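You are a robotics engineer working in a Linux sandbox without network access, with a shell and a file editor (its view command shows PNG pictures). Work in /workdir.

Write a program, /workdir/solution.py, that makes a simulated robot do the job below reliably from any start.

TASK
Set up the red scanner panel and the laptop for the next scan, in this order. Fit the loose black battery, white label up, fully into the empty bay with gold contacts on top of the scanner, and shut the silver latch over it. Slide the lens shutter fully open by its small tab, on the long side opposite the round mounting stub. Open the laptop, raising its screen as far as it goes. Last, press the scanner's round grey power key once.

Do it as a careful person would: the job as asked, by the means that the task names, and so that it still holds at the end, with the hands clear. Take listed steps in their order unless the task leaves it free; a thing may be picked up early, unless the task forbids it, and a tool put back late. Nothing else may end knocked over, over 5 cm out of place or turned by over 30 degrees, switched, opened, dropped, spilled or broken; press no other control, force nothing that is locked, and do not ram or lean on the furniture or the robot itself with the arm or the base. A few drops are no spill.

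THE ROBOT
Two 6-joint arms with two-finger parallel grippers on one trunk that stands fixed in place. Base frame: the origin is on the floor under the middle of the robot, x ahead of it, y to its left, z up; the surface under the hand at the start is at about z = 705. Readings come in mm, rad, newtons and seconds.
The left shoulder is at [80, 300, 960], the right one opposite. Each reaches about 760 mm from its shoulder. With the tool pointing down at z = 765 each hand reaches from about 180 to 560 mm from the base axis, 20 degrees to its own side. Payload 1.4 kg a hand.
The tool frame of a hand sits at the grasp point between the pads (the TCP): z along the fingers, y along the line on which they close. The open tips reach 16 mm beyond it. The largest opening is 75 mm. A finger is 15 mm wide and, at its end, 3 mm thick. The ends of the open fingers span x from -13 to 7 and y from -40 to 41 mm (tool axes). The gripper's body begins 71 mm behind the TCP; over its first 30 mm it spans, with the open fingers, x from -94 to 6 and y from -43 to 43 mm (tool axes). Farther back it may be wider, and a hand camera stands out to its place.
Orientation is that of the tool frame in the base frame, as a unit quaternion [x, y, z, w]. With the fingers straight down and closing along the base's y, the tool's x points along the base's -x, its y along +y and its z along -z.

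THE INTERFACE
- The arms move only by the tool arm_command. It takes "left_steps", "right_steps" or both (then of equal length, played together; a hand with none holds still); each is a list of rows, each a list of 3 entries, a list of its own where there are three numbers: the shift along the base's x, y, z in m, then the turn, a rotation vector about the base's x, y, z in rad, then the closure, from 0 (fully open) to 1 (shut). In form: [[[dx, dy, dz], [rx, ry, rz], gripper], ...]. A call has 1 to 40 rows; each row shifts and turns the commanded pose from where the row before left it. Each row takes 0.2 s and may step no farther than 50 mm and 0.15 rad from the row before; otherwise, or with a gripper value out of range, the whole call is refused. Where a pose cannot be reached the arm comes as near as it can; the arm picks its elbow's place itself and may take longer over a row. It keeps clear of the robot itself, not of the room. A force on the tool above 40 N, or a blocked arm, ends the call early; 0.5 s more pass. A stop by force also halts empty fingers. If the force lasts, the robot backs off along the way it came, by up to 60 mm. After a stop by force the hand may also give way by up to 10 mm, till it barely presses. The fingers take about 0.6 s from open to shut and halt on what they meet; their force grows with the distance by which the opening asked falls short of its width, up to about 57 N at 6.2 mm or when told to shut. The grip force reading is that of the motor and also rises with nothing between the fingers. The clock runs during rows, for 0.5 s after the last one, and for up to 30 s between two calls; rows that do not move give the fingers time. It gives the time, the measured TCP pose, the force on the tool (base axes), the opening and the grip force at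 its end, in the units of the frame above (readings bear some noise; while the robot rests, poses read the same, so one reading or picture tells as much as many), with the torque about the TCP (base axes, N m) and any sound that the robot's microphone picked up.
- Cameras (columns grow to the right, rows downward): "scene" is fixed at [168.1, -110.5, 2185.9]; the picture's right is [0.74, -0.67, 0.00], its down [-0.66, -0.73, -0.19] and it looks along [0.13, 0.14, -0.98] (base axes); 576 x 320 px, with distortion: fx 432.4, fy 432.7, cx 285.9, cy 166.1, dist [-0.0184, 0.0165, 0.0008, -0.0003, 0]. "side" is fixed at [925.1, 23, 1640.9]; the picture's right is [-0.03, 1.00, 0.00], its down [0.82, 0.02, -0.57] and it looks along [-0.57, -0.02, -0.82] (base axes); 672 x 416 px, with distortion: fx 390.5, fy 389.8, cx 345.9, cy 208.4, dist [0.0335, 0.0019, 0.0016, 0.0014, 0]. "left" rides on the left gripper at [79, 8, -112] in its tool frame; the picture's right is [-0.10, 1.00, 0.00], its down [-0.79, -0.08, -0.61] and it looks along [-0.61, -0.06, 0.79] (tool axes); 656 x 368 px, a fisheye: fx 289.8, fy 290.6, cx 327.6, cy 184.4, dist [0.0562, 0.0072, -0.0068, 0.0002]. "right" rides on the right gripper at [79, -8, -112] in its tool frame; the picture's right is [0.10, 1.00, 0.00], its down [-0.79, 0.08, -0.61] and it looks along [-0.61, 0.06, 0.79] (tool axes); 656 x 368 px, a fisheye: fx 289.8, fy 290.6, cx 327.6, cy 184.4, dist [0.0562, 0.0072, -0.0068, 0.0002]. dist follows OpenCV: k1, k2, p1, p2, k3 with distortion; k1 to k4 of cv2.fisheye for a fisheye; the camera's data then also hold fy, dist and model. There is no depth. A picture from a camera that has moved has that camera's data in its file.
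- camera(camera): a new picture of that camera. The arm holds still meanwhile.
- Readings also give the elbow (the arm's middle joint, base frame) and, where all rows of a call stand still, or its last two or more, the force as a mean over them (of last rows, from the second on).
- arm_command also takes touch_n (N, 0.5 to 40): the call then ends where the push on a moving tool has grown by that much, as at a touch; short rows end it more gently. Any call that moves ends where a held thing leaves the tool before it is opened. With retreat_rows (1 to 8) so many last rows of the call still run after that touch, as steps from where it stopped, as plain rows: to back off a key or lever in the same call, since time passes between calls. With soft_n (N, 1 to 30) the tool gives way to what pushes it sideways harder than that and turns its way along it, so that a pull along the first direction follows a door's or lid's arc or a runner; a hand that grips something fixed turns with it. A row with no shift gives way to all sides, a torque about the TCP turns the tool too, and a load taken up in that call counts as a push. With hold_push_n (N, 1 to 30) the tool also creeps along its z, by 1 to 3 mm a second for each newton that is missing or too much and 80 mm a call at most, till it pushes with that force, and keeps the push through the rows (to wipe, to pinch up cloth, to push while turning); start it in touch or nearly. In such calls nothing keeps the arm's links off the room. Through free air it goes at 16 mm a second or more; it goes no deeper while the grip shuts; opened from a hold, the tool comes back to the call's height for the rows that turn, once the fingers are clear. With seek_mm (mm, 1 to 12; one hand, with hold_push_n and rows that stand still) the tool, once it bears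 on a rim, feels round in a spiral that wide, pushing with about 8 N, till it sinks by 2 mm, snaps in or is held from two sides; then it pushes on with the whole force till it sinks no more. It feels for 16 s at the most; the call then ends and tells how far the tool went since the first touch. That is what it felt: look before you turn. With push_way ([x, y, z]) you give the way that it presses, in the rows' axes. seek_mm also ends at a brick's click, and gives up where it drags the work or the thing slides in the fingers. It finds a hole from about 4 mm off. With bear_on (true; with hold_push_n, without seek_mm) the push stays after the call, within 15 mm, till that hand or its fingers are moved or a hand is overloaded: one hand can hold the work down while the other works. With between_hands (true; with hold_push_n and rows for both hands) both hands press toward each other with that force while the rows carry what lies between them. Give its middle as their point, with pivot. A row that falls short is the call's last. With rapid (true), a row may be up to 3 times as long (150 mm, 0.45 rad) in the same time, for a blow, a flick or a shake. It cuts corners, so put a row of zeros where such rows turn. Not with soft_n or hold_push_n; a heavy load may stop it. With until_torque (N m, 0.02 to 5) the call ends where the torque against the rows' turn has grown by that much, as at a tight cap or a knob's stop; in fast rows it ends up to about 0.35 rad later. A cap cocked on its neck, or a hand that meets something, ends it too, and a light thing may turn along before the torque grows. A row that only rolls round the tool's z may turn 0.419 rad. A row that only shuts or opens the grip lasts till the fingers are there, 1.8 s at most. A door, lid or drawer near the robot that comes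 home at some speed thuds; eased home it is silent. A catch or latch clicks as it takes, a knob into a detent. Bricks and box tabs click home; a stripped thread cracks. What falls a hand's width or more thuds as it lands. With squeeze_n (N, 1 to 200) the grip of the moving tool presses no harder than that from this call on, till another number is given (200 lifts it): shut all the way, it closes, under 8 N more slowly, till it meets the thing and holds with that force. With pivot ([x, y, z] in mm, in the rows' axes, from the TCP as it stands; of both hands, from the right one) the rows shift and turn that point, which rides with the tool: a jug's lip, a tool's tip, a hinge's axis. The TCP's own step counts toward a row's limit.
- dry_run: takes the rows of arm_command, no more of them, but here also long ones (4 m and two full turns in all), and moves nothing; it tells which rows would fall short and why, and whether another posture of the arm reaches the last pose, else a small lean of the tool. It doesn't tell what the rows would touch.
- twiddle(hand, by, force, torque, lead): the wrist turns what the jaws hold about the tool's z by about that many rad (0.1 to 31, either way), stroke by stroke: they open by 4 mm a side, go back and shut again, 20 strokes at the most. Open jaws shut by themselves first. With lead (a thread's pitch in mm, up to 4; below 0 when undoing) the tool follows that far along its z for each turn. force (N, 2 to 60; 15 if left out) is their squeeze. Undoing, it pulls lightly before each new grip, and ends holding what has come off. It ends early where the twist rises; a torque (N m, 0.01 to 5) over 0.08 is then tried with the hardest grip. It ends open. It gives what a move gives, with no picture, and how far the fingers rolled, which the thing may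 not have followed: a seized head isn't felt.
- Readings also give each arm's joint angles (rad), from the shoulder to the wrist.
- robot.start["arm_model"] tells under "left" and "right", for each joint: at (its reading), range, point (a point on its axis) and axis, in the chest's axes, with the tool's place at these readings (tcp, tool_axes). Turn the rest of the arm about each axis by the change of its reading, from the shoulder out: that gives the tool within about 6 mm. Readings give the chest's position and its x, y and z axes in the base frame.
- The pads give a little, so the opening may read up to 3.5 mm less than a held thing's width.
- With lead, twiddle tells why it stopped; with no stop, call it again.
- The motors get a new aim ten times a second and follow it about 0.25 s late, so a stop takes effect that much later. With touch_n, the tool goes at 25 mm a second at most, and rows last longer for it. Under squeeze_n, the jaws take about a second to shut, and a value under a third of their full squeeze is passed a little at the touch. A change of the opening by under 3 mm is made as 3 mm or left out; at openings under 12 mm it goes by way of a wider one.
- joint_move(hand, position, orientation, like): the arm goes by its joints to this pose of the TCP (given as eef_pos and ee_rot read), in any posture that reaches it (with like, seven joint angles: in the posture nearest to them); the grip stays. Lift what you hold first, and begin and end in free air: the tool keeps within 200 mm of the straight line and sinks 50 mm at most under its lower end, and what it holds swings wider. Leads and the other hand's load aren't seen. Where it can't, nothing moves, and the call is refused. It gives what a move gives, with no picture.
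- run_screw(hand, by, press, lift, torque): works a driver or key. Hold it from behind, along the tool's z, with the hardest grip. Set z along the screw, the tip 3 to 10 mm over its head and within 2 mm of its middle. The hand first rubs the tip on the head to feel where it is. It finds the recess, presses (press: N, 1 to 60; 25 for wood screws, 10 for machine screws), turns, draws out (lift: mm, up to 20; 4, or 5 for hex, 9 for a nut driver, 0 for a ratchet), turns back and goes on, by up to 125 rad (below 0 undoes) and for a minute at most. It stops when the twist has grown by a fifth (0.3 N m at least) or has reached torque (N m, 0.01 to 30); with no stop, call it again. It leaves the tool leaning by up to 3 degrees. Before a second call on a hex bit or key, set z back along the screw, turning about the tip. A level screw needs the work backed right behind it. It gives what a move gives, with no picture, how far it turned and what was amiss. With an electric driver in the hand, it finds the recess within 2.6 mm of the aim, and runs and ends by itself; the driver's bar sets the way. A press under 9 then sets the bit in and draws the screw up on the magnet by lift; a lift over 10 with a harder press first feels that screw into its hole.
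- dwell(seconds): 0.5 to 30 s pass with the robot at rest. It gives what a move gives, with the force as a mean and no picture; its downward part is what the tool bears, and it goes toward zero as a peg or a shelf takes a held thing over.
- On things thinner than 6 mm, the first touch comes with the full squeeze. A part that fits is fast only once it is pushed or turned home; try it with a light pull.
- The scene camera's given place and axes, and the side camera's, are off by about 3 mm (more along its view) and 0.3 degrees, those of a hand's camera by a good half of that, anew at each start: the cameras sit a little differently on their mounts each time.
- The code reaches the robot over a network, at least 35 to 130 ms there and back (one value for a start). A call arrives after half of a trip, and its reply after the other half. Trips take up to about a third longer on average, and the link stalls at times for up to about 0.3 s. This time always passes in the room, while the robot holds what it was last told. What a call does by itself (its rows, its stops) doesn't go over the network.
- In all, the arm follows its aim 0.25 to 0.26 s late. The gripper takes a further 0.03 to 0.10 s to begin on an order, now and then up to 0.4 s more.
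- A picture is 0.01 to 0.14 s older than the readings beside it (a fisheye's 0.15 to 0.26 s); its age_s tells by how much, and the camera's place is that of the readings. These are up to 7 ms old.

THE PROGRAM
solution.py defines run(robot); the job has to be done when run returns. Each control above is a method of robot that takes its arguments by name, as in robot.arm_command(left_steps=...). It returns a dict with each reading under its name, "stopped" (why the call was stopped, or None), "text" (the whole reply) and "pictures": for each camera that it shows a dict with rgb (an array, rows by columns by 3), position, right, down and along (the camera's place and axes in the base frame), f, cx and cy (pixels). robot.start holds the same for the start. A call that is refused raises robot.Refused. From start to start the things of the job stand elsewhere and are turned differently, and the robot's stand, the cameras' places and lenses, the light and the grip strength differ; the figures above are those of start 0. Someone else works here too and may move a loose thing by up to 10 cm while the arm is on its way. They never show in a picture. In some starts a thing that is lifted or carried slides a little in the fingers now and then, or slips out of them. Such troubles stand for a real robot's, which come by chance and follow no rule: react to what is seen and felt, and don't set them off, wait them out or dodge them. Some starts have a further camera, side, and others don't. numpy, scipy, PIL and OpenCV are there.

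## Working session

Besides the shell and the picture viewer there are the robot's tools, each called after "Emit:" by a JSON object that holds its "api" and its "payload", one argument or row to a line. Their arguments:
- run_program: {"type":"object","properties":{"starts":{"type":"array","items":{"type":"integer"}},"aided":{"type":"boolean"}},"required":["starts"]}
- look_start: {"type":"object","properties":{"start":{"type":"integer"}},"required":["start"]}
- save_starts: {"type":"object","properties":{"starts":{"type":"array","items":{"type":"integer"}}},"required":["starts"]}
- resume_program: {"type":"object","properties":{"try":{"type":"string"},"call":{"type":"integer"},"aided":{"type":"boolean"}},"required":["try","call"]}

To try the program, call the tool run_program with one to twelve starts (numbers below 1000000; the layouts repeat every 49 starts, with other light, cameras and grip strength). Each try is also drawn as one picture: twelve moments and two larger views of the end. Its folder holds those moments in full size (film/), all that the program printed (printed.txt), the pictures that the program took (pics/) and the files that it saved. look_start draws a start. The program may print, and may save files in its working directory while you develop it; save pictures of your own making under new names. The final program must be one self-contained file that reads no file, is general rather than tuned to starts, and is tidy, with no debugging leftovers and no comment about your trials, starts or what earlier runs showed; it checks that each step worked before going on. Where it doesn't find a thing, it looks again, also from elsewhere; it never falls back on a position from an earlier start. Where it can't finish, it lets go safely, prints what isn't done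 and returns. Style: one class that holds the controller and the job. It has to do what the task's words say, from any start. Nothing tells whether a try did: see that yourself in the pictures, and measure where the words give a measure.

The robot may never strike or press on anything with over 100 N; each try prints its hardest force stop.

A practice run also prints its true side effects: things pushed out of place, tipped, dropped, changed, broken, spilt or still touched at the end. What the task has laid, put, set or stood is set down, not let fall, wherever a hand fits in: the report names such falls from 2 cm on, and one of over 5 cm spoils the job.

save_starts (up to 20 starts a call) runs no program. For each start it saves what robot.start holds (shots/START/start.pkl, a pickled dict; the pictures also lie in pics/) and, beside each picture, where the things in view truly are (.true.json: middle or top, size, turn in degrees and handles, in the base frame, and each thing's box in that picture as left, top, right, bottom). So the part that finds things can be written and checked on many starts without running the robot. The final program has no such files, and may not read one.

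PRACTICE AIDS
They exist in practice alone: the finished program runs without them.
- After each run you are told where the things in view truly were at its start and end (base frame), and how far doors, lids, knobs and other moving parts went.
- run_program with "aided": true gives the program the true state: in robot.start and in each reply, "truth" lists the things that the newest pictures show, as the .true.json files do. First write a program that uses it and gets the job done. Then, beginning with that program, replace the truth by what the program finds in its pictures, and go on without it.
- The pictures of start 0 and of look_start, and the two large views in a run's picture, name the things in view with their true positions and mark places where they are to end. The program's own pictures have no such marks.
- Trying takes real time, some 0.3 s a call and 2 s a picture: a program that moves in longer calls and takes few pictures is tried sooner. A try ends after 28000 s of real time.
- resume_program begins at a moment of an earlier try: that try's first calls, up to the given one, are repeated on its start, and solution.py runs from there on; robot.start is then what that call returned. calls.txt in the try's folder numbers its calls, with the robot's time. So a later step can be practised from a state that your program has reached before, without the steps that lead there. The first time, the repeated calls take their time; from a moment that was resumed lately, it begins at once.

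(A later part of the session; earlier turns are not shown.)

```bash
cd /workdir; cat src/30_filter.py src/40_motion.py
```

```text
class ScanSetup:
    """The controller of both arms and the job that it does."""

    def __init__(self, robot):
        self.robot = robot
        self.heard = ''
        self.take_readings(robot.start)
        self.fixed_cameras = [name for name in ('scene', 'side') if name in robot.start['pictures']]
        self.state = np.zeros(_ENDS[-1])
        self.spread = np.diag(np.concatenate(list(UNKNOWNS.values())) ** 2)
        self.state[SLOT['lid']] = 30 * DEG
        self.anchor = {}
        self.home = {}
        self.done, self.useless = [], []
        self.grasp_cost = GRASP_COST.copy()
        self.holder, self.taken_from = 'room', None
        self.face, self.key_touched = None, False
        self.calibrated = set()
        self.lens = {}
        self.aim = {hand: self.read_joints(hand) for hand in SIDE}
        self.trail = {hand: np.zeros(6) for hand in SIDE}
        self.closure = {hand: 0.0 for hand in SIDE}
        self.last_seen = dict(self.aim)
        self.random = np.random.default_rng(0)

    # ------------------------------------------------------------------ what is known

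    def read_joints(self, hand):
        return self.read[hand]

    def take_readings(self, readings):
        """Keeps a reply, and the joint angles that agree best with both its angles and its tool poses."""
        self.readings, self.read = readings, {}
        for hand in SIDE:
            q = np.delete(np.array(readings[hand + '_joint angles'], float), 2)
            slopes, error = tip_slopes(hand, q), readings[hand + '_eef_pos'] - forward(hand, q)[:3, 3]
            self.read[hand] = q + slopes @ np.linalg.solve(slopes.T @ slopes + 300 ** 2 * np.eye(3), error)
        self.heard += str(readings.get('heard') or '')

    def arm_error(self, hand, state=None):
        state = self.state if state is None else state
        return state[..., SLOT[hand]] + state[..., SLOT[hand + ' play']]

    def joints(self, hand):
        """The joint angles as they truly are."""
        return self.read_joints(hand) + self.arm_error(hand)

    def tool(self, hand):
        return forward(hand, self.joints(hand))

    def width(self, hand):
        return self.readings[hand + '_width']

    def value(self, name):
        return self.state[SLOT[name]][0]

    def frames(self, state=None):
        """The frames of the hands and of all things found so far."""
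        state = self.state if state is None else state
        frames = {hand: forward(hand, self.read_joints(hand) + self.arm_error(hand, state)) for hand in SIDE}
        frames['room'] = np.eye(4)
        for name in ('scanner', 'laptop', 'battery'):
            if name in self.anchor:
                parent = frames[self.holder if name == 'battery' else 'room']
                frames[name] = parent @ self.anchor[name] @ twist(state[..., SLOT[name]])
        latch, shutter, lid = (state[..., SLOT[name].start] for name in ('latch', 'shutter', 'lid'))
        if 'scanner' in frames:
            frames['latch'] = frames['scanner'] @ LATCH_PIVOT @ turn('z', latch)
            frames['shutter'] = frames['scanner'] @ shift(y=shutter)
        if 'laptop' in frames:
            frames['lid'] = frames['laptop'] @ HINGE @ turn('x', -lid)
        return frames

    def frame(self, name):
        return self.frames()[name]

    def assume(self, name, value, spread):
        """Sets a part of the state anew, with the given uncertainty."""
        slot = SLOT[name]
        self.state[slot] = value
        self.spread[slot, :] = self.spread[:, slot] = 0
        self.spread[slot, slot] = np.diag(np.atleast_1d(spread) ** 2.0)

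    def place(self, name, pose, spread, holder='room'):
        """Takes a thing to be at the pose; the battery may ride on a hand or on the scanner."""
        if name == 'battery':
            self.holder = holder
        self.anchor[name] = inverse(self.frame(holder)) @ pose
        self.assume(name, 0, spread)

    @contextmanager
    def supposing(self, name, pose):
        """Takes a thing to be at the pose for the time of a plan."""
        anchor = self.anchor[name]
        self.anchor[name] = pose @ inverse(twist(self.state[SLOT[name]]))
        yield
        self.anchor[name] = anchor

    def riders(self, name):
        """The frames that move with a thing."""
        return RIDERS[name] + ('battery',) * (self.holder == name)

    def doubt(self, name, spread):
        """Makes a part of the state less certain."""
        self.spread[SLOT[name], SLOT[name]] += np.diag(np.atleast_1d(spread) ** 2.0)

    # ------------------------------------------------------------------------- seeing

    def look(self, camera):
        """Takes a picture and prepares it: its colour planes and where the robot does not hide it."""
        view = dict(self.robot.camera(camera=camera)['pictures'][camera], name=camera)
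        given = at(view['position'])
        given[:3, :3] = Rotation.from_matrix(np.array([view['right'], view['down'], view['along']]).T).as_matrix()
        if camera not in self.lens:
            self.lens[camera] = inverse(forward(camera, self.read_joints(camera))) @ given if camera in SIDE else given
        for hand in SIDE:
            slot, moved = SLOT[hand + ' play'], np.abs(self.read_joints(hand) - self.last_seen[hand]).sum()
            kept = np.exp(-moved / 0.8 - 0.02)
            self.state[slot] *= kept
            self.spread[slot, :] *= kept
            self.spread[:, slot] *= kept
            self.doubt(hand + ' play', PLAY * np.sqrt(1 - kept ** 2))
            self.last_seen[hand] = self.read_joints(hand)
        view['planes'] = colour_planes(view['rgb'])
        view['free'] = self.free_pixels(view)
        return view

    def camera_frame(self, view, state=None, frames=None):
        state = self.state if state is None else state
        parent = (frames or self.frames(state))[view['name'] if view['name'] in SIDE else 'room']
        return parent @ self.lens[view['name']] @ twist(state[..., SLOT[view['name'] + ' mount']])

    def free_pixels(self, view):
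        """1 where the picture is not covered by the robot's arms or by the lens's dark corners."""
        hidden = np.zeros(view['rgb'].shape[:2], np.uint8)
        to_camera = inverse(self.camera_frame(view))
        for hand in SIDE:
            frames = arm_frames(hand, self.joints(hand))
            if hand == view['name']:
                half = self.width(hand) / 2
                blocks = [[[x, side * (half + y), z] for z, back, thick in pair for x in (7, back) for y in (0, thick)]
                          for pair in zip(FINGER, FINGER[1:]) for side in (1, -1)]
                blocks += [np.column_stack(grid((7, -60), (y, y + 8), (-63, -110))) for y in range(-48, 48, 8)]
                for block in blocks:
                    corners = project(view, carry(to_camera @ frames[-1], block))
                    cv2.fillConvexPoly(hidden, cv2.convexHull(np.int32(np.round(corners))), 1)
            else:
                balls = np.vstack([finger_balls(self.width(hand)), HAND_BALLS])
                balls[:, :3] = carry(frames[-1], balls[:, :3])
                balls = np.vstack([balls, np.column_stack([link_centres(frames), LINK_RADII])])
                centres = carry(to_camera, balls[:, :3])
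                for pixel, centre, radius in zip(project(view, centres), centres, balls[:, 3] + 10):
                    if centre[2] > radius:
                        cv2.circle(hidden, np.int32(np.round(pixel)).tolist(),
                                   int(view['f'] * radius / norm(centre)), 1, -1)
        rows, columns = np.indices(hidden.shape)
        if view['model'] == 'fisheye':
            hidden[np.hypot(columns - view['cx'], rows - view['cy']) > 1.125 * view['f']] = 1
        hidden[[0, -1]] = hidden[:, [0, -1]] = 1
        size = 11 if view['name'] in SIDE else 5
        return np.float32(1 - cv2.dilate(hidden, np.ones((size, size), np.uint8)))

    def in_sight(self, eye, points, frames, ignore=()):
        """Whether no known thing stands between the eye and each point."""
        clear = np.ones(np.broadcast(eye, points).shape[:-1], bool)
        for part, name, low, high in PARTS:
            if name in frames and name not in ignore:
                inside = inverse(frames[name])
                clear &= ~box_crossed(carry(inside, eye), carry(inside, points), low, high)
        return clear

    def edge_pixels(self, view, edges, state, offset=0):
        frames = self.frames(state)
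        to_camera = inverse(self.camera_frame(view, state, frames))
        points, local = edges['point'] + offset, np.zeros(state.shape[:-1] + (len(edges), 3))
        for name in set(edges['frame']):
            mine = edges['frame'] == name
            local[..., mine, :] = carry(to_camera @ frames[name], points[mine])
        return project(view, local)

    def visible_edges(self, view, edges, state):
        """Those of the edges that the picture should show, their pixels, normals and pixels per mm."""
        frames = self.frames(state)
        eye = self.camera_frame(view, state, frames)[:3, 3]
        points, towards = np.zeros((2, len(edges), 3))
        for name in set(edges['frame']):
            mine = edges['frame'] == name
            points[mine] = carry(frames[name], edges['point'][mine])
            towards[mine] = carry(inverse(frames[name]), eye) - edges['point'][mine]
        pixels = self.edge_pixels(view, edges, state)
        along = unit(self.edge_pixels(view, edges, state, 0.3 * edges['along']) - pixels)
        normals = along[:, ::-1] * [1, -1]
        bounding = edges['from'] < 0
        outside = self.edge_pixels(view, edges, state, 0.3 * (edges['out'] + edges['face'] * bounding[:, None]))
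        outward = ((outside - pixels) * normals).sum(1)
        seen = (((unit(towards) * edges['face']).sum(1) > 0.06 * ~bounding) & (sample(view['free'], pixels) > 0.9)
                & ((towards * edges['out']).sum(1) * edges['from'] >= 0) & self.in_sight(eye, points, frames))
        return edges[seen], pixels[seen], (normals * np.sign(outward)[:, None])[seen], view['f'] / norm(towards[seen])

    def match(self, view, *names):
        """Fits the state to the named edges in a picture: (share of them found, their number, state, spread)."""
        model = np.concatenate([EDGES[name] for name in names])
        values, axes = np.linalg.eigh(self.spread)
        root = (axes * np.sqrt(np.maximum(values, 0)))[:, values > 1e-14]
        step, size = np.zeros(root.shape[1]), root.shape[1]
        for widest in (40, 24, 12, 6, 3.5, 2.5, 2.5):
            state = self.state + root @ step
            edges, pixels, normals, scale = self.visible_edges(view, model, state)
            if len(edges) < 8:
                return 0.0, 0, self.state, self.spread
            moved = self.edge_pixels(view, edges, state + 1e-3 * root.T)
            slope = ((moved - pixels) * normals).sum(2).T / 1e-3
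            reach = np.minimum(widest, 3 * norm(slope) + 2.5)
            offset, contrast = find_edges(view, edges['colour'], pixels, normals, reach)
            found, wanted, miss = contrast > 0.035, offset + slope @ step, offset
            for _ in range(6):
                weight = found / (0.8 + 0.6 * scale) ** 2 / (1 + (miss / np.maximum(reach / 4, 0.8)) ** 2)
                stiffness = np.eye(size) + slope.T @ (slope * weight[:, None])
                step = np.linalg.solve(stiffness, slope.T @ (weight * wanted))
                miss = wanted - slope @ step
        good = found & (np.abs(miss) < 1.2 + 0.3 * scale)
        share = good.mean() if step @ step < 60 else 0.0
        return share, int(good.sum()), self.state + root @ step, root @ np.linalg.solve(stiffness, root.T)

    def correct(self, view, *names, share=0.6, least=14):
        """Corrects the state by the named edges if the picture shows them about where they are expected."""
        found, count, state, spread = self.match(view, *names)
        if found < share or count < least:
            return False
        self.state, self.spread = state, spread
        return True

    def scan(self, view, name, values, spread, *edges):
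        """Tries the values for a moving part and keeps the one whose edges fit best; False if none fits."""
        before, fits = (self.state.copy(), self.spread.copy()), []
        for value in values:
            self.assume(name, value, spread)
            fits.append(self.match(view, *edges))
            self.state, self.spread = before[0].copy(), before[1].copy()
        share, count, state, spread = max(fits, key=lambda fit: fit[0] * fit[1])
        if share < 0.75 or count < 30:
            return False
        self.state, self.spread = state, spread
        return True

    def measure(self, view, name, values):
        """Sets a metal part, which may look light or dark, to the value at which its edges stand out most."""
        scores = []
        for value in values:
            self.assume(name, value, values[1] - values[0])
            _, pixels, normals, _ = self.visible_edges(view, EDGES[name], self.state)
            sides = pixels + normals * np.array([-1.3, 1.3])[:, None, None]
            light, red = (sample(view['planes'][colour], sides) for colour in (LIGHT, RED))
            contrast = np.hypot(np.diff(light, axis=0), np.diff(red, axis=0)) / (light.sum(0) + 0.2)
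            scores.append(np.minimum(contrast, 0.25).sum() / (len(pixels) + 5))
        self.assume(name, values[np.argmax(scores)], values[1] - values[0])
        return self.value(name)

    def may_lie(self, points, face):
        """Whether the battery could lie at the points: on the scanner, or beside it and in front of the laptop.

        A tipped battery is not looked for on the scanner's strip, which is as dark as it is.
        """
        frames = self.frames()
        gaps = {part: box_distance(carry(inverse(frames[name]), points - 10 * UP), np.subtract(low, 20 * UP), high)
                for part, name, low, high in PARTS if name in ('scanner', 'laptop')}
        beside = (np.min(list(gaps.values()), 0) > 12) & (carry(inverse(frames['laptop']), points)[..., 1] < -150)
        on_top = (gaps['scanner'] == 0) & (gaps['strip'] > 12)
        if face == 'label':
            on_top = np.minimum(gaps['scanner'], gaps['strip']) == 0
        return np.where(points[..., 2] > TABLE + 55, on_top, beside & (points[..., 0] > 150))

    def search(self, view, look, marks, centre, radius, step, yaws, floor, count):
        """The poses within radius of centre at which a thing's marks agree best with the picture, with their scores."""
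        pad = int(max(norm(m[:, :2]).max() for m in marks.values()) / step) + 2
        size = 2 * int(radius / step) + 1
        axis = (np.arange(size + 2 * pad) - size // 2 - pad) * step
        xs, ys = np.meshgrid(centre[0] + axis, centre[1] + axis, indexing='ij')
        camera, is_battery = self.camera_frame(view), look not in FOOTING
        things = {name: frame for name, frame in self.frames().items()
< truncated lines 283-312 >
... max(i - near, 0):i + near, max(j - near, 0):j + near] = -1
        return best

    # ----------------------------------------------------------------------- planning

    def clearance(self, hand, q, width, touch=(), moved=None):
        """The least gap between the arm at the joint angles q and all else; its tips may meet the parts in touch."""
        frames = {**self.frames(), **(moved or {})}
        arm, fingers, tips = arm_frames(hand, q), finger_balls(width), len(TIP_BALLS)
        if self.holder == hand and 'battery' not in (moved or {}):
            load = carry(inverse(frames[hand]) @ frames.pop('battery'),
                         np.column_stack(grid((-12, 12), np.linspace(-35, 35, 6), (7, 23))))
            fingers, tips = np.vstack([np.column_stack([load, np.full(len(load), 7)]), fingers]), tips + len(load)
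        balls, links = np.vstack([fingers + [0, 0, 0, 1], HAND_BALLS + [0, 0, 0, 5]]), link_centres(arm)
        centres = np.concatenate([carry(arm[-1], balls[:, :3]), links[..., 2:, :]], -2)
        radii = np.concatenate([balls[:, 3], LINK_RADII[2:] + 8])
        gap = (norm(centres[..., len(balls) - 1, None, :] - links[..., :9, :]) - LINK_RADII[:9]).min(-1) - 12
        for part, name, low, high in PARTS:
            if name in frames:
                first = tips if part in touch else 0
                distance = box_distance(carry(inverse(frames[name]), centres[..., first:, :]), low, high)
                spare = 8 * (name in RIDERS['laptop'] and not {'lid', 'base'} & set(touch))
                gap = np.minimum(gap, (distance - radii[first:]).min(-1) - spare)
        other = arm_frames(OTHER[hand], PARK if moved is not None else self.joints(OTHER[hand]))
        for centre, radius in [*zip(link_centres(other), LINK_RADII)][1::2] + [(carry(other[-1], [-10, 0, -75]), 105)]:
            gap = np.minimum(gap, norm(centres[..., len(fingers):, :] - centre).min(-1) - 45 - radius)
        return gap

    def room_around(self, name, places):
        """The least gap between a thing, at each of the places, and all other things."""
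        frames, riders = self.frames(), self.riders(name)
        rims = [carry(inverse(frames[name]) @ frames[frame], box_rim(low, high))
                for _, frame, low, high in PARTS if frame in riders]
        points = carry(places, np.vstack(rims))
        return np.min([box_distance(carry(inverse(frames[frame]), points), low, high).min(-1)
                       for part, frame, low, high in PARTS
                       if frame in frames and frame not in riders and part != 'table'], 0)

    def joint_room(self, hand, q):
        """How far the joints are from their ends and the elbow from full stretch."""
        read = q - self.state[SLOT[hand]]
        room = np.minimum(np.minimum(read, q) - LOWER, UPPER - np.maximum(read, q))
        room[..., 2] = np.minimum(room[..., 2], 0.6 * (read[..., 2] - ELBOW_BEND - 0.2))
        return np.nan_to_num(room.min(-1), nan=-1)

    def rate(self, hand, paths, width, touch=(), moved=None, margin=0.0, loads=None):
        """A score for each path of tool poses, the other arm parked; -inf if it fails.

        It counts the joints' room, the clearance and how far the arm gives under the loads on its way.
        """
        q = backward(hand, paths)
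        room, score = self.joint_room(hand, q).min(-1), np.full(len(paths), -np.inf)
        rows, give = np.flatnonzero(room > 0.05), np.zeros(len(paths))
        if loads is not None:
            loads = np.broadcast_to(loads, q.shape[:2] + (3,))[rows]
            give[rows] = (softness(hand, q[rows], unit(loads)) * norm(loads)).max(-1)
            rows = rows[give[rows] < MOST_GIVE - 30]
        for part in np.array_split(rows, len(rows) // 300 + 1) if len(rows) else ():
            gap = self.clearance(hand, q[part], width, touch, moved or {}).min(-1) - margin
            score[part] = np.where(gap > 0, 30 * np.minimum(room[part], 0.3) + np.minimum(gap, 12), -np.inf)
        return score - give / 6 - np.maximum(give - 60, 0) / 3

    def best_path(self, paths, cost, width, hands=SIDE, **limits):
        """The hand and the index of the best of the paths, or (None, None)."""
        scores = {hand: self.rate(hand, paths, width, **limits) - cost for hand in hands}
        hand = max(scores, key=lambda h: scores[h].max() + 2 * self.is_out(h))
        return (hand, int(scores[hand].argmax())) if np.isfinite(scores[hand].max()) else (None, None)

    def is_out(self, hand):
        return np.abs(self.read_joints(hand) - PARK).max() > 0.2

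    def waypoints(self, hand, ends):
        """Joint angles by way of which the arm may go from one end to the other, the ends first."""
        poses, blend = forward(hand, ends), self.random.uniform(0, 1, (260, 1))
        nodes = [[PARK]] + [backward(hand, shift(z=up) @ poses @ shift(z=-back))
                            for up, back in zip(*grid((0, 35, 80, 150), (0, 50, 120))) if up or back]
        between = ends[0] * blend + ends[1] * (1 - blend)
        nodes.append(between[:60] + self.random.normal(-0.1, 0.4, (60, 6)))
        if self.holder == hand:
            places = forward(hand, between[60:]) @ self.held()
            places = shift(*places[:, :2, 3].T, TABLE + 120) @ turn('z', heading(places))
            places = places @ twist(self.random.normal(0, [35, 35, 30, 0.08, 0.08, 0.2], (200, 6)))
            nodes.append(backward(hand, self.holding_at(places)))
        nodes = np.vstack(nodes)
        nodes = nodes[self.joint_room(hand, nodes) > 0.03]
        return np.vstack([ends, nodes[self.clearance(hand, nodes, self.width(hand)) > 10]])

    def route(self, hand, goal, room):
        """Joint angles that lead to the goal with so much room round the arm; the battery is kept low and level."""
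        ends, width = np.array([self.joints(hand), goal]), self.width(hand)
        poses, gaps, nodes = forward(hand, ends), self.clearance(hand, ends, width), self.waypoints(hand, ends)
        length = norm((nodes[:, None] - nodes) * JOINT_LEVER) + 10
        if self.holder == hand:
            places = forward(hand, (nodes[:, None] + nodes) / 2) @ self.held()
            risk = (angle_between(places[..., :3, 2], UP) / 0.15) ** 2 + np.maximum(places[..., 2, 3] - TABLE - 120, 0) / 50
            length *= 1 + (risk.diagonal()[:, None] + 4 * risk + risk.diagonal()) / 6
        proven = set()
        while True:
            before = dijkstra(length, indices=1, return_predecessors=True)[1]
            if before[0] < 0:
                return None
            chain = [0]
            while chain[-1] != 1:
                chain.append(before[chain[-1]])
            for a, b in set(zip(chain, chain[1:])) - proven:
                q = np.linspace(nodes[a], nodes[b], int(length[a, b] / 12) + 3)
                away = norm(forward(hand, q)[:, None, :3, 3] - poses[:, :3, 3])
                wanted = np.minimum(gaps - 2.5 + 0.2 * np.maximum(away - 25, 0), room).min(1)
                if (self.clearance(hand, q, width) < wanted).any():
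                    length[a, b] = length[b, a] = 0
                    break
                proven.add((a, b))
            else:
                return nodes[chain[1:]]

    # ------------------------------------------------------------------------- moving

    def play(self, hand, path, pace=40.0, still=1, **options):
        """Commands the arm through the joint angles, pace mm a row; False if it was stopped or fell short."""
        q = spaced(hand, np.vstack([self.aim[hand], path]), pace)
        q = np.vstack([q] + [q[-1]] * still)
        poses = forward(hand, q)
        rows = [[((b - a)[:3, 3] / 1000).tolist(), rotation_between(a, b).tolist(), self.closure[hand]]
                for a, b in zip(poses, poses[1:])]
        for first in range(0, len(rows), 40):
            self.take_readings(self.robot.arm_command(**{hand + '_steps': rows[first:first + 40]}, **options))
            for aim in q[first + 1:first + 41]:
                self.trail[hand] = np.clip(self.trail[hand] + aim - self.aim[hand], -SLACK, SLACK)
                self.aim[hand] = aim
            short = self.readings['stopped'] or 'out of reach' in self.readings['text']
            if short:
                self.aim[hand], self.trail[hand] = self.read_joints(hand), np.zeros(6)
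            if self.holder == hand and self.width(hand) < 20:
                self.place('battery', self.frame('battery'), [30] * 3 + [0.5] * 3)
                raise RuntimeError('the battery slipped out of the fingers')
            if short:
                return False
        return True

    def grip(self, hand, width, **options):
        """Opens or shuts the fingers to the width."""
        self.closure[hand] = float(np.clip(1 - width / OPEN, 0, 1))
        self.play(hand, [self.aim[hand]], still=3, **options)

    def wanted_joints(self, hand, poses):
        """The joint readings at which the tool is truly at the poses."""
        q = backward(hand, poses) - self.arm_error(hand)
        if np.isnan(q).any():
            raise RuntimeError('a pose is out of reach')
        return q

    def aims(self, hand, poses, start=None, ahead=0.0):
        """The aims that take the tool along straight lines through the poses.

        The aim moves on by as much as the tool has to from where it is (or from start), and by the joint
        angles ahead, so sag and pressure are kept; a joint that turns back is first led through its slack.
        """
        corners, path = [self.tool(hand) if start is None else start, *poses], []
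        for a, b in zip(corners, corners[1:]):
            for share in np.linspace(0, 1, int(norm((b - a)[:3, 3]) / 15) + 2)[1:]:
                path.append(a + (b - a) * share)
                path[-1][:3, :3] = Rotation.from_rotvec(share * rotation_between(a, b)).as_matrix() @ a[:3, :3]
        aims, trail = [self.aim[hand]], self.trail[hand]
        for step in np.diff(self.wanted_joints(hand, np.array([corners[0], *path])), axis=0) + ahead / len(path):
            slack = np.clip(trail + 3 * step, -SLACK, SLACK) - trail
            aims, trail = aims + [aims[-1] + slack, aims[-1] + slack + step], trail + slack
        return aims[1:]

    def move(self, hand, *poses, pace=20.0, **options):
        return self.play(hand, self.aims(hand, poses), pace, **options)

    def give(self, hand, force):
        """By how much the joints give under a force at the fingertips."""
        return tip_slopes(hand, self.joints(hand)) @ force / STIFFNESS

    def push(self, hand, poses, ways, limit, load=0.0, beyond=0, level=False):
        """Takes the tool along the poses, and beyond, against a load in the given ways of limit newtons at most.

        The aim runs ahead by what the joints give under the load. That is raised till the thing moves, and
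        the steps grow while it does. With level, the tips are also held to the height of their path.
        """
        lengths = np.concatenate([[0], np.cumsum(norm(np.diff((poses @ TIP)[:, :3, 3], axis=0)))])
        course = interp1d(lengths, np.hstack([backward(hand, poses), ways]), axis=0, fill_value='extrapolate')
        fine = course(np.arange(lengths[-1] + beyond))
        poses, ways, last = forward(hand, fine[:, :6]), fine[:, 6:], len(fine) - 1
        self.move(hand, poses[0], pace=8)
        start, ahead, reached, step, weight, stops, stuck = self.tool(hand), np.zeros(6), 0, 3, 0.0, 0, True
        soft = softness(hand, self.joints(hand), ways[0])
        for _ in range(60):
            goal, give = min(reached + step, last), self.give(hand, load * ways[reached] - weight * UP)
            pace = max(8, 2.5 * soft) if stuck else 8 if load < 11 else 3
            moved = self.play(hand, self.aims(hand, [poses[goal]], start, give - ahead), pace)
            start, ahead, before = poses[goal], give, reached
            errors = ((self.tool(hand) - poses) @ TIP)[:, :3, 3]
            reached, blocked = norm(errors).argmin(), 'blocked' in str(self.readings['stopped'])
            soft, soft_up = softness(hand, self.joints(hand), np.array([ways[reached], UP]))
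            most, stuck, stops = min(limit, MOST_GIVE / soft), reached - before < 2, stops + (not moved)
            self.note('push %d/%d of %d %.1f N soft %.1f w %.1f' % (reached, goal, last, load, soft, weight), False, hand, poses[reached])
            if reached >= last - 1 or (moved or blocked) and stuck and load > most - 0.5 or stops > 4:
                return
            if moved:
                load = np.clip(load + min((goal - reached) / soft + 1.5 * stuck, 5, 25 / soft), 0, most)
                step = np.clip(min(2 * (reached - before), last - 10 - reached), 3, 14)
                weight = np.clip(weight + 0.6 * level * errors[reached, 2] / soft_up, -5, 5)
            else:
                start, ahead, step, stuck = self.tool(hand), np.zeros(6), 3, True
                load = min(load + 2, most) if blocked else 0.8 * load

    def relax(self, hand):
        """Takes the pressure off: the aim goes to where the arm is."""
        self.play(hand, [self.read_joints(hand)], 15, still=0)
        self.trail[hand] = np.zeros(6)

    def miss(self, hand, pose):
        """How far the tool's tip and its turn, taken at 60 mm, are from the pose."""
        tool = self.tool(hand)
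        return max(norm(((tool - pose) @ TIP)[:3, 3]), 60 * norm(rotation_between(tool, pose)))

    def settle(self, hand, pose, within=1.0, tries=4, pace=15.0):
        """Moves the tool through free air to the pose, and again while it misses that."""
        for _ in range(tries):
            missed = self.miss(hand, pose)
            if missed > within:
                self.move(hand, pose, pace=pace)
                strained = np.abs(self.aim[hand] - self.read_joints(hand)).max() > 2 * DEG
                if strained and self.miss(hand, pose) > max(12, 0.5 * missed):
                    raise RuntimeError(f'the {hand} hand has met something')

    def travel(self, hand, goal, width=None):
        """Takes the hand through free air to a pose or to joint angles; the other hand makes room first."""
        if np.ndim(goal) == 2:
            self.park(OTHER[hand])
            goal = backward(hand, goal)
        if width is not None and width < self.width(hand) - 3:
            self.grip(hand, width)
        loaded = self.holder == hand
        for room in (26 if loaded else 18, 18, 18, 12):
            route = self.route(hand, goal, room)
            if route is not None and self.play(hand, route - self.arm_error(hand), 28 if loaded else 40):
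                if not loaded:
                    self.aim[hand] = self.read_joints(hand) + self.trail[hand]
                if width is not None and width > self.width(hand) + 3:
                    self.grip(hand, width)
                return
        raise RuntimeError(f'the {hand} arm finds no free way')

    def park(self, hand):
        if self.is_out(hand):
            self.travel(hand, PARK + self.arm_error(hand))
```

```bash
cd /workdir; sed -n 278,313p src/30_filter.py; cat src/50_find.py src/60_battery.py
```

```text
        size = 2 * int(radius / step) + 1
        axis = (np.arange(size + 2 * pad) - size // 2 - pad) * step
        xs, ys = np.meshgrid(centre[0] + axis, centre[1] + axis, indexing='ij')
        camera, is_battery = self.camera_frame(view), look not in FOOTING
        things = {name: frame for name, frame in self.frames().items()
                  if name == 'room' or is_battery and name == 'scanner' and floor == TABLE}
        score = np.zeros((len(yaws), size, size), np.float32)
        for colour, points in marks.items():
            layers, blur = {}, 0.35 * step * view['f'] / norm(camera[:3, 3] - [*centre, floor])
            plane = cv2.GaussianBlur(view['planes'][colour], (0, 0), blur)
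            for z in set(points[:, 2]):
                world = np.stack([xs, ys, np.full_like(xs, floor + z)], -1).reshape(-1, 3)
                pixels = project(view, carry(inverse(camera), world))
                free = (sample(view['free'], pixels) > 0.9) & self.in_sight(camera[:3, 3], world, things)
                seen = sample(plane, pixels) * free
                layers[z] = np.float32(np.stack([free, seen, seen ** 2]).reshape((3,) + xs.shape))
            for k, yaw in enumerate(yaws):
                sums = np.zeros((2, 3, size, size), np.float32)
                cells = np.int32(np.round(carry(turn('z', yaw), points[:, :3])[:, :2] / step)) + pad
                for (i, j), (z, much) in zip(cells, points[:, 2:]):
                    sums[int(much)] += layers[z][:, i:i + size, j:j + size]
                total = sums.sum(0)
                number = total[0] + 1e-3
                means = sums[:, 1] / (sums[:, 0] + 1e-3)
                variance = np.maximum(total[2] / number - (total[1] / number) ** 2, 0)
                agreement = (means[1] - means[0]) * np.sqrt(sums[0, 0] * sums[1, 0] / (variance + 0.04 ** 2)) / number
                score[k] += agreement * np.minimum(number / (0.7 * len(points)), 1) / len(marks)
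        if is_battery:
            score *= self.may_lie(np.stack([xs, ys, np.full_like(xs, floor)], -1)[pad:-pad, pad:-pad], look)
        best = []
        for _ in range(count):
            k, i, j = np.unravel_index(score.argmax(), score.shape)
            best.append((float(score[k, i, j]), shift(xs[i + pad, 0], ys[0, j + pad], floor) @ turn('z', yaws[k])))
            near = 6
            score[np.abs(wrap(yaws - yaws[k])) < 35 * DEG, max(i - near, 0):i + near, max(j - near, 0):j + near] = -1
        return best

    # ------------------------------------------------------------------ finding things

    def detect(self, view, look, centre=(650, 150), radius=560, floor=TABLE, least=16, strict=0.0):
        """Searches a picture for a thing, or a face of the battery, on the floor height within radius of centre."""
        name, flat = EDGES[look]['frame'][0], [3, 3 if look == 'label' else 5, 0.5, 0.005, 0.005, 0.1]
        marks, step, yaws, spread, count, enough = {
            'scanner': (SCANNER_MARKS, 10, range(0, 360, 6), [8, 8, 1, 0, 0, 0.06], 4, 2.15),
            'laptop': (laptop_marks(self.value('lid')), 12, range(0, 360, 6), [15, 15, 1, 0, 0, 0.08], 1, 2.1),
            'label': (LABEL_MARKS, 3.5, range(0, 180, 10), flat, 4, 2.45),
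            'back': (block_marks(19, 30), 3.5, range(0, 180, 10), flat, 3, 2.4),
            'flank': (block_marks(15, 38), 3.5, range(0, 180, 10), flat, 3, 2.4)}[look]
        yaws = np.array(yaws) * DEG
        if name != 'battery' and name in self.anchor:
            yaws = yaws[np.abs(wrap(yaws - heading(self.frame(name)))) < 60 * DEG]
        before, results = (self.state.copy(), self.spread.copy(), dict(self.anchor), self.holder), []
        for score, pose in self.search(view, look, marks, centre, radius, step, yaws, floor, count):
            self.place(name, pose, spread)
            self.forget_camera_link(view, name)
            share, found, state, new_spread = self.match(view, look)
            if found >= least and score + 2 * share > enough + strict:
                results.append((score + 2 * share, (state, new_spread, dict(self.anchor), self.holder)))
            self.state, self.spread = before[0].copy(), before[1].copy()
        self.state, self.spread, self.anchor, self.holder = max(results, key=lambda r: r[0])[1] if results else before
        return bool(results)

    def forget_camera_link(self, view, name):
        """A thing that a camera has just found shares that camera's error: move the two together."""
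        slot = SLOT[name]
        values, axes = np.linalg.eigh(self.spread)
        root = axes * np.sqrt(np.maximum(values, 0))
        camera, thing = self.camera_frame(view), self.frame(name)
        moved = inverse(thing) @ self.camera_frame(view, self.state + 1e-3 * root.T) @ inverse(camera) @ thing / 1e-3
        ray = carry(inverse(thing), camera[:3, 3])
        root[slot][:2] += (moved[:, :2, 3] - moved[:, 2:3, 3] * ray[:2] / ray[2]).T
        root[slot][5] += moved[:, 1, 0]
        self.spread = root @ root.T

    def inspect(self, points, towards=UP, distances=(230, 270), hands=SIDE, shun=None):
        """A picture of the points by a hand camera, taken from about the direction towards."""
        points = np.atleast_2d(points)
        middle, turns = points.mean(0), leaning((0, 20, 40, 60, 80), 30)
        poses = np.concatenate([at(middle) @ turns @ at(-carry(CAMERA, distance * unit(np.array([0, -0.3, 1]))))
                                for distance in distances])
        eyes = carry(poses, CAMERA[:3, 3])
        right, down, _ = np.moveaxis(unit(carry(inverse(poses @ CAMERA), points)), -1, 0)
        shown = ((np.abs(right) < 0.8) & (np.abs(down) < 0.52) & (down < np.maximum(np.abs(right) - 0.25, 0))
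                 & self.in_sight(eyes[:, None], points, self.frames()))
        cost = 25 * angle_between(eyes - middle, towards) + norm(eyes - middle) / 30 - 40 * shown.mean(1)
        if shun is not None:
            cost += 20 * np.exp(-norm(eyes - shun) / 60)
        best = (-np.inf, None, None)
        for hand in hands:
            way = np.nan_to_num(norm((backward(hand, poses) - self.joints(hand)) * JOINT_LEVER))
            score = self.rate(hand, poses[:, None], self.width(hand), margin=25) - cost - way / 80
            score += 6 * self.is_out(hand)
            if score.max() > best[0]:
                best = score.max(), hand, poses[score.argmax()]
        if best[1] is None:
            raise RuntimeError('no hand can get a view')
        self.travel(*best[1:])
        return self.look(best[1])

    def survey(self):
        """Takes the hands up and out of the way, and finds the scanner and the laptop."""
        for hand in filter(self.is_out, SIDE):
            self.move(hand, shift(z=max(995 - self.tool(hand)[2, 3], 5)) @ self.tool(hand), pace=40, still=0)
            self.play(hand, [PARK])
        for name in [name for name in ('scanner', 'laptop') if not self.see_fixed(name)]:
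            if not any(self.detect(self.inspect(point, distances=(400, 450)), name, point[:2], 400) for point in LOOKOUTS):
                raise RuntimeError(f'the {name} is not to be seen')
        return True

    def see_fixed(self, name):
        """Corrects the place of the scanner or the laptop by the fixed cameras, or else searches their pictures."""
        views = [self.look(camera) for camera in self.fixed_cameras]
        if name in self.anchor and sum(self.correct(view, name, share=0.72, least=18) for view in views):
            return True
        around = (self.frame(name)[:2, 3], 200) if name in self.anchor else ()
        return any(self.detect(view, name, *around) for view in views)

    def calibrate(self, hand):
        """Learns an arm's errors from a picture of the scanner before that arm first goes near anything."""
        if hand not in self.calibrated:
            corners = np.column_stack(grid((-45, 110), (-130, 0, 130), [75]))
            next(self.scanner_views(corners, distances=(255, 295), hands=[hand], least=35))
            self.calibrated.add(hand)

    def scanner_views(self, points, towards=UP, distances=(190, 230), hands=SIDE, least=20):
        """Pictures of points of the scanner, each from a new place, that have corrected the scanner's place."""
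        eye = None
        for _ in range(4):
            scanner = self.frame('scanner')
            view = self.inspect(carry(scanner, points), scanner[:3, :3] @ towards, distances, hands, eye)
            eye = self.camera_frame(view)[:3, 3]
            if (self.correct(view, 'scanner', share=0.68, least=least)
                    or self.detect(view, 'scanner', scanner[:2, 3], 160, least=45)):
                yield view
            else:
                self.see_fixed('scanner')
        raise RuntimeError('the scanner is not where it was seen')

    def check_scanner(self, hand):
        """Corrects the scanner's place by a hand that is about to touch it; ends the move if it is not there."""
        view = self.look(hand)
        if (not self.correct(view, 'scanner', share=0.62, least=18)
                and len(self.visible_edges(view, EDGES['scanner'], self.state)[0]) > 35):
            self.calibrated.discard(hand)
            raise RuntimeError('the scanner is not where it was seen')
        return view

    # ------------------------------------------------------------------------ battery

    def faces(self):
        """Which face of the battery may be up: once it has been moved, it may be tipped."""
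        return ['label'] if self.taken_from is None else ['label', *ROLLS]

    def see_battery(self, view, near, radius=140):
        """Finds the battery near a point; a sure match of any face goes before a doubtful one."""
        floors = (TABLE + RED_TOP, TABLE) if near[2] > TABLE + 55 else (TABLE, TABLE + RED_TOP)
        self.face = next((face for strict in (0.25, 0) for face in self.faces() for floor in floors
                          if self.detect(view, face, near[:2], radius, floor, strict=strict)), None)
        if self.face == 'label':
            self.read_label(view)
        return self.face

    def read_label(self, view):
        """Tells which way round the battery lies by its label, whose upper line holds most of the ink."""
        pixels = project(view, carry(inverse(self.camera_frame(view)) @ self.frame('battery'), LABEL)).reshape(24, -1, 2)
        light, shown = sample(view['planes'][LIGHT], pixels), (sample(view['free'], pixels) > 0.9).all(0)
        ink = (1 - light / (cv2.morphologyEx(light, cv2.MORPH_CLOSE, np.ones((9, 9))) + 1e-3)) * shown
        if ink[13:22, 4:-4].mean() > ink[2:11, 4:-4].mean() + 0.005:
            self.anchor['battery'] = self.anchor['battery'] @ turn('z', np.pi)
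            signs = np.ones(len(self.state))
            signs[SLOT['battery']] = -1, -1, 1, -1, -1, 1
            self.state, self.spread = self.state * signs, self.spread * np.outer(signs, signs)

    def battery_places(self):
        """Where to look for the battery: where it was, where a fixed camera shows its like, and then all over."""
        if 'battery' in self.anchor:
            yield carry(self.frame('battery'), [0, 0, 32])
        for hand in SIDE:
            self.park(hand)
        for view in [self.look(camera) for camera in self.fixed_cameras]:
            for face in self.faces():
                if self.detect(view, face, (400, 50), 420):
                    yield carry(self.frame('battery'), [0, 0, 32])
        yield carry(self.frame('scanner'), [20, 0, 100])
        yield from LOOKOUTS

    def find_battery(self):
        eye = None
        for point in self.battery_places():
            view = self.inspect(point, distances=(215, 255) if eye is None else (255, 320), shun=eye)
            self.correct(view, 'scanner')
            if self.see_battery(view, point, 140 if eye is None else 200):
                return
            eye = self.camera_frame(view)[:3, 3]
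        raise RuntimeError('the battery is not to be seen')

    def stops(self, spot, shares=(0,)):
        """Free places for the battery on top of the scanner, and on the table by shares of the way to the laptop."""
        x, y, yaw = grid((25, 45, 70), (-100, -30, 105), np.arange(0, 360, 45) * DEG)
        yaws = heading(spot) + np.arange(0, 360, 45 if len(shares) < 2 else 20) * DEG
        way = (self.frame('laptop') @ MIDDLE['laptop'] - spot)[:2, 3]
        stops = [self.frame('scanner') @ shift(x, y, RED_TOP) @ turn('z', yaw)]
        stops += [shift(*spot[:2, 3] + share * way, TABLE) @ turn('z', yaws) for share in shares]
        stops = np.concatenate(stops)
        return stops[self.room_around('battery', stops) > 10]

    def plan_chain(self, goals, scores, final):
        """The hand, the grasp and the goal of the first carry of the best chain that ends where final is finite.

        The scores are those of the grasps at the battery's place and then at each of the goals.
        """
        ease = np.array([(np.minimum(row, scores[1:]) - self.grasp_cost).max((1, 2)) for row in scores])
        choices = direct = np.minimum(ease, final)
        for _ in range(3):
            choices = np.maximum(direct, np.minimum(ease + 8, choices[1:].max(1)) - 7)
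        goal = choices[0].argmax()
        carries = np.minimum(scores[0], scores[1 + goal]) - self.grasp_cost
        hand, grasp = np.unravel_index(carries.argmax(), carries.shape)
        return (list(SIDE)[hand], grasp, goals[goal]) if np.isfinite(choices[0, goal]) else None

    def plan_carry(self):
        """The next carry on the way to the bay: to the bay itself (None), or to a stop for a better grasp."""
        battery, scanner, stops = self.frame('battery'), self.frame('scanner'), []
        scores = self.grasp_scores([battery, scanner @ BAY])
        dips = scanner @ np.array([[dipped(side, 0, 5, 1)] for side in (1, -1)]) @ GRASPS
        scores[1][np.array([self.joint_room(hand, backward(hand, dips)).max(0) < 0.04 for hand in SIDE])] = -np.inf
        if not np.isfinite(scores.max((1, 2))).all():
            return None
        if (scores.min(0) - self.grasp_cost).max() < 6:
            stops = self.stops(battery)
            scores = np.concatenate([scores, self.grasp_scores(stops)])
        return self.plan_chain([None, *stops], scores, [np.inf] + [-np.inf] * len(stops))

    def plan_stow(self, shares=()):
        """A carry that lays the battery down at any of its stops."""
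        stops = self.stops(self.frame('battery'), shares)
        return self.plan_chain(stops, self.grasp_scores([self.frame('battery'), *stops]), np.inf)

    def plan_righting(self):
        """A carry toward standing a tipped battery on its end, such that it can then be taken from another side."""
        stops = self.stops(self.frame('battery'), TABLE_STOPS)
        scores = self.grasp_scores([self.frame('battery'), *stops])
        ends = np.concatenate([stops @ shift(z=42) @ turn('x', side * np.pi / 2) @ shift(z=-15) for side in (1, -1)])
        onward = np.max([self.grasp_scores(rolled(ends, angle)) for angle in ROLLS[self.face]], 0)
        worth = np.minimum(onward, scores.max(0)).max((1, 2)) - 3 * is_up(ends)
        ends, worth = ends[worth > -np.inf], worth[worth > -np.inf]
        return self.plan_chain([*stops, *ends], np.array([*scores, *self.grasp_scores(ends)]),
                               [-np.inf] * len(stops) + list(worth))

    def grasp_scores(self, places):
        """The scores of all grasps of the battery, by place, hand and grasp."""
        scores = []
        for pose in places:
            paths = shift(z=np.linspace(0, hover_height(pose), 3)) @ (pose @ GRASPS)[:, None]
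            touch = ('battery', 'rim', 'strip', 'scanner') if is_up(pose) else ('battery',)
            scores.append([self.rate(hand, paths, GAPE, touch, {'battery': pose}, 1.0) for hand in SIDE])
        return np.array(scores)

    def follow_battery(self, view):
        """Corrects the battery's place by a hand that hovers over it; searches for it if it is not there."""
        self.correct(view, 'scanner')
        self.doubt('battery', [2, 2, 0, 0, 0, 0.03] if self.face != 'end' else [1, 0, 1, 0, 0.02, 0])
        if self.face == 'end':
            self.correct(view, 'back')
        elif not self.correct(view, self.face, share=0.85 if self.face == 'label' else 0.6, least=20):
            self.see_battery(view, self.frame('battery')[:3, 3])
        elif self.face == 'label':
            self.read_label(view)

    def pick(self, hand, index):
        """Takes the battery with one of the grasps; False if it is not seen where the plan took it to be."""
        self.calibrate(hand)
        planned, face, grasp = self.frame('battery'), self.face, GRASPS[index]
        heights = (hover_height(planned), 24, 0) if face == 'label' else (hover_height(planned), 0)
        self.travel(hand, shift(z=heights[0]) @ planned @ grasp, GAPE)
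        for above, below in zip(heights, heights[1:]):
            self.follow_battery(self.look(hand))
            change = inverse(planned) @ self.frame('battery')
            if self.face != face or norm(change[:2, 3]) > 15 or abs(heading(change)) > 10 * DEG:
                self.grasp_cost[norm(GRASPS[:, :3, 2] - grasp[:3, 2]) < 0.01] += 3 * (not self.face)
                self.move(hand, shift(z=heights[0] - above + 10) @ self.tool(hand))
                return False
            pose = self.frame('battery') @ grasp
            self.settle(hand, shift(z=above) @ pose, 2.5, 2)
            self.settle(hand, shift(z=below) @ pose, 1.5, 3)
        self.grip(hand, 0)
        if not (33 if face == 'label' else 24) < self.width(hand) < 42:
            raise RuntimeError('the fingers missed the battery')
        self.taken_from = self.frame('battery')
        held = inverse(self.tool(hand) @ inverse(grasp)) @ self.taken_from
        self.place('battery', self.tool(hand) @ inverse(grasp) @ shift(0, *held[1:3, 3]), [1, 2, 2, 0.03, 0.01, 0.01], hand)
        self.move(hand, shift(z=35) @ pose)
        self.see_held(hand)
        return True

    def see_held(self, hand):
        """Measures how the battery sits in the fingers, where it may have slid, and where the scanner is."""
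        view = self.look(hand)
        self.doubt('battery', [0.1, 0.4, 0.4, 0.008, 0.002, 0.002])
        if self.face == 'label' and not self.correct(view, 'label', share=0.8):
            self.doubt('battery', [0.3, 5, 5, 0.15, 0.01, 0.01])
            self.correct(view, 'label', share=0.7)
        self.correct(view, 'scanner')

    def held(self):
        """The battery's pose in the tool that holds it."""
        return inverse(self.tool(self.holder)) @ self.frame('battery')

    def holding_at(self, pose):
        """The tool pose that puts the held battery at the pose."""
        return pose @ inverse(self.held())

    def let_go(self, hand):
        """Opens the fingers round the battery, which stands on something, and draws them out."""
        self.holder, pose = 'room', self.frame('battery')
        self.place('battery', pose, [2, 2, 2, 0.04, 0.04, 0.04])
        self.relax(hand)
        self.grip(hand, GAPE)
        self.move(hand, shift(z=45) @ self.tool(hand))

    def set_down(self, hand, pose):
        """Sets the held battery down at the pose."""
        offset = inverse(self.frame('scanner')) @ pose
        self.travel(hand, self.holding_at(shift(z=35) @ pose))
        self.see_held(hand)
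        pose = self.frame('scanner') @ offset if is_up(pose) else pose
        self.settle(hand, self.holding_at(shift(z=35) @ pose), 2, 1)
        self.move(hand, self.holding_at(shift(z=-12) @ pose), pace=8)
        self.let_go(hand)

    def put_aside(self, hand):
        """Sets the held battery down on the scanner or where it was taken from, whichever is handier."""
        spots = self.stops(self.taken_from)
        paths = shift(z=np.array([35, 0])) @ self.holding_at(spots)[:, None]
        way = norm((spots - self.frame('battery'))[:, :3, 3])
        index = self.best_path(paths, way / 30, GAPE, [hand], touch=('scanner', 'table'))[1]
        if index is None:
            raise RuntimeError('there is no place to set the battery down')
        self.set_down(hand, spots[index])

    def in_bay(self):
        """How far the battery is from its seat: sideways, upward and by its tilt."""
        seat = inverse(self.frame('scanner') @ BAY) @ self.frame('battery')
        return norm(seat[:2, 3]), seat[2, 3], angle_between(seat[:3, 2], UP)

    def is_seated(self):
        """Whether the battery is seen in its seat, or near it after it was heard to snap in."""
        snapped = 'snap' in self.heard and 'pop' not in self.heard
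        return np.less(self.in_bay(), np.multiply((3, 2.5, 3 * DEG), 2 if snapped else 1)).all()

    def insert(self, hand):
        """Dips a corner of the held battery into the bay, slides it to the walls, levels it and presses it home."""
        def tool(*dip):
            return self.holding_at(self.frame('scanner') @ dipped(*dip))

        self.travel(hand, shift(z=45) @ tool(1, 5, 0, 0))
        self.see_held(hand)
        paths = np.array([[tool(side, 4, 12, 1), tool(side, 0, 5, 1)] for side in (1, -1)])
        scores = np.maximum(self.rate(hand, paths, self.width(hand), ('rim', 'strip', 'post', 'bar')),
                            self.joint_room(hand, backward(hand, paths)).min(1) - 9)
        side = (1, -1)[scores.argmax()]
        for _ in range(4):
            self.settle(hand, tool(side, 4, 15, 1), 2, 2)
            self.see_held(hand)
            self.settle(hand, tool(side, 4, 11, 1), 1.5, 3)
            self.note('hover', False)
            self.heard, sag = '', self.aim[hand] - self.read_joints(hand)
            self.move(hand, tool(side, 4, 3, 1), pace=6)
            self.note('down', False)
            self.move(hand, tool(side, -8, 2, 1), tool(side, -6, -2, 0), tool(side, 0, -8, 0), pace=6)
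            self.note('in', False)
            for force in (8, 8):
                if 'snap' not in self.heard and self.in_bay()[1] < 5:
                    self.play(hand, [self.aim[hand] + self.give(hand, -force * UP)], 8)
            self.relax(hand)
            self.doubt('scanner', NUDGED)
            self.see_held(hand)
            self.note('end', False)
            if 'snap' in self.heard or self.is_seated():
                self.let_go(hand)
                return
            self.play(hand, [self.read_joints(hand) + sag], 10, still=0)
            self.move(hand, shift(z=12) @ self.tool(hand), pace=8)
        raise RuntimeError('the battery does not go into the bay')

    def next_carry(self):
        """Plans a carry. A scanner that lies too far off is slid nearer first, with the battery on top of it."""
        if self.face != 'label':
            return self.plan_righting() if self.face in ROLLS else self.plan_stow(TABLE_STOPS)
        if not self.plan_carry():
            if is_up(self.frame('battery')):
                self.place('battery', self.frame('battery'), [2, 2, 1, 0.01, 0.01, 0.04], 'scanner')
            elif self.plan_stow():
                return self.plan_stow()
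            self.bring_within_reach('scanner', self.plan_key, self.plan_shutter, self.plan_carry)
        return self.plan_carry()

    def shift_battery(self, hand, goal):
        """Sets the held battery down on its way; if it then stands on its end, chooses the side to take it from."""
        self.set_down(hand, goal)
        if self.face == 'end':
            self.face = None
        elif goal[2, 2] < 0.5:
            poses = rolled(self.frame('battery') @ shift(z=4 * (self.face == 'flank')), ROLLS[self.face])
            self.face = 'end'
            for pose in poses:
                self.place('battery', pose, [2, 1, 2, 0.01, 0.04, 0.01])
                if self.next_carry():
                    break

    def fit_battery(self):
        if self.holder in SIDE:
            self.put_aside(self.holder)
        self.face = None
        for _ in range(14):
            if not self.face:
                self.find_battery()
            plan = self.next_carry()
            if not plan:
                raise RuntimeError('the battery is out of reach')
            hand, grasp, goal = plan
            if not self.pick(hand, grasp):
                continue
            if goal is not None:
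                self.shift_battery(hand, goal)
                continue
            self.insert(hand)
            self.correct(self.look(hand), 'scanner', 'label')
            self.note('left', False)
            if self.is_seated():
                self.place('battery', self.frame('scanner') @ BAY, [0.5] * 3 + [0.005] * 3, 'scanner')
                return True
        return False
```

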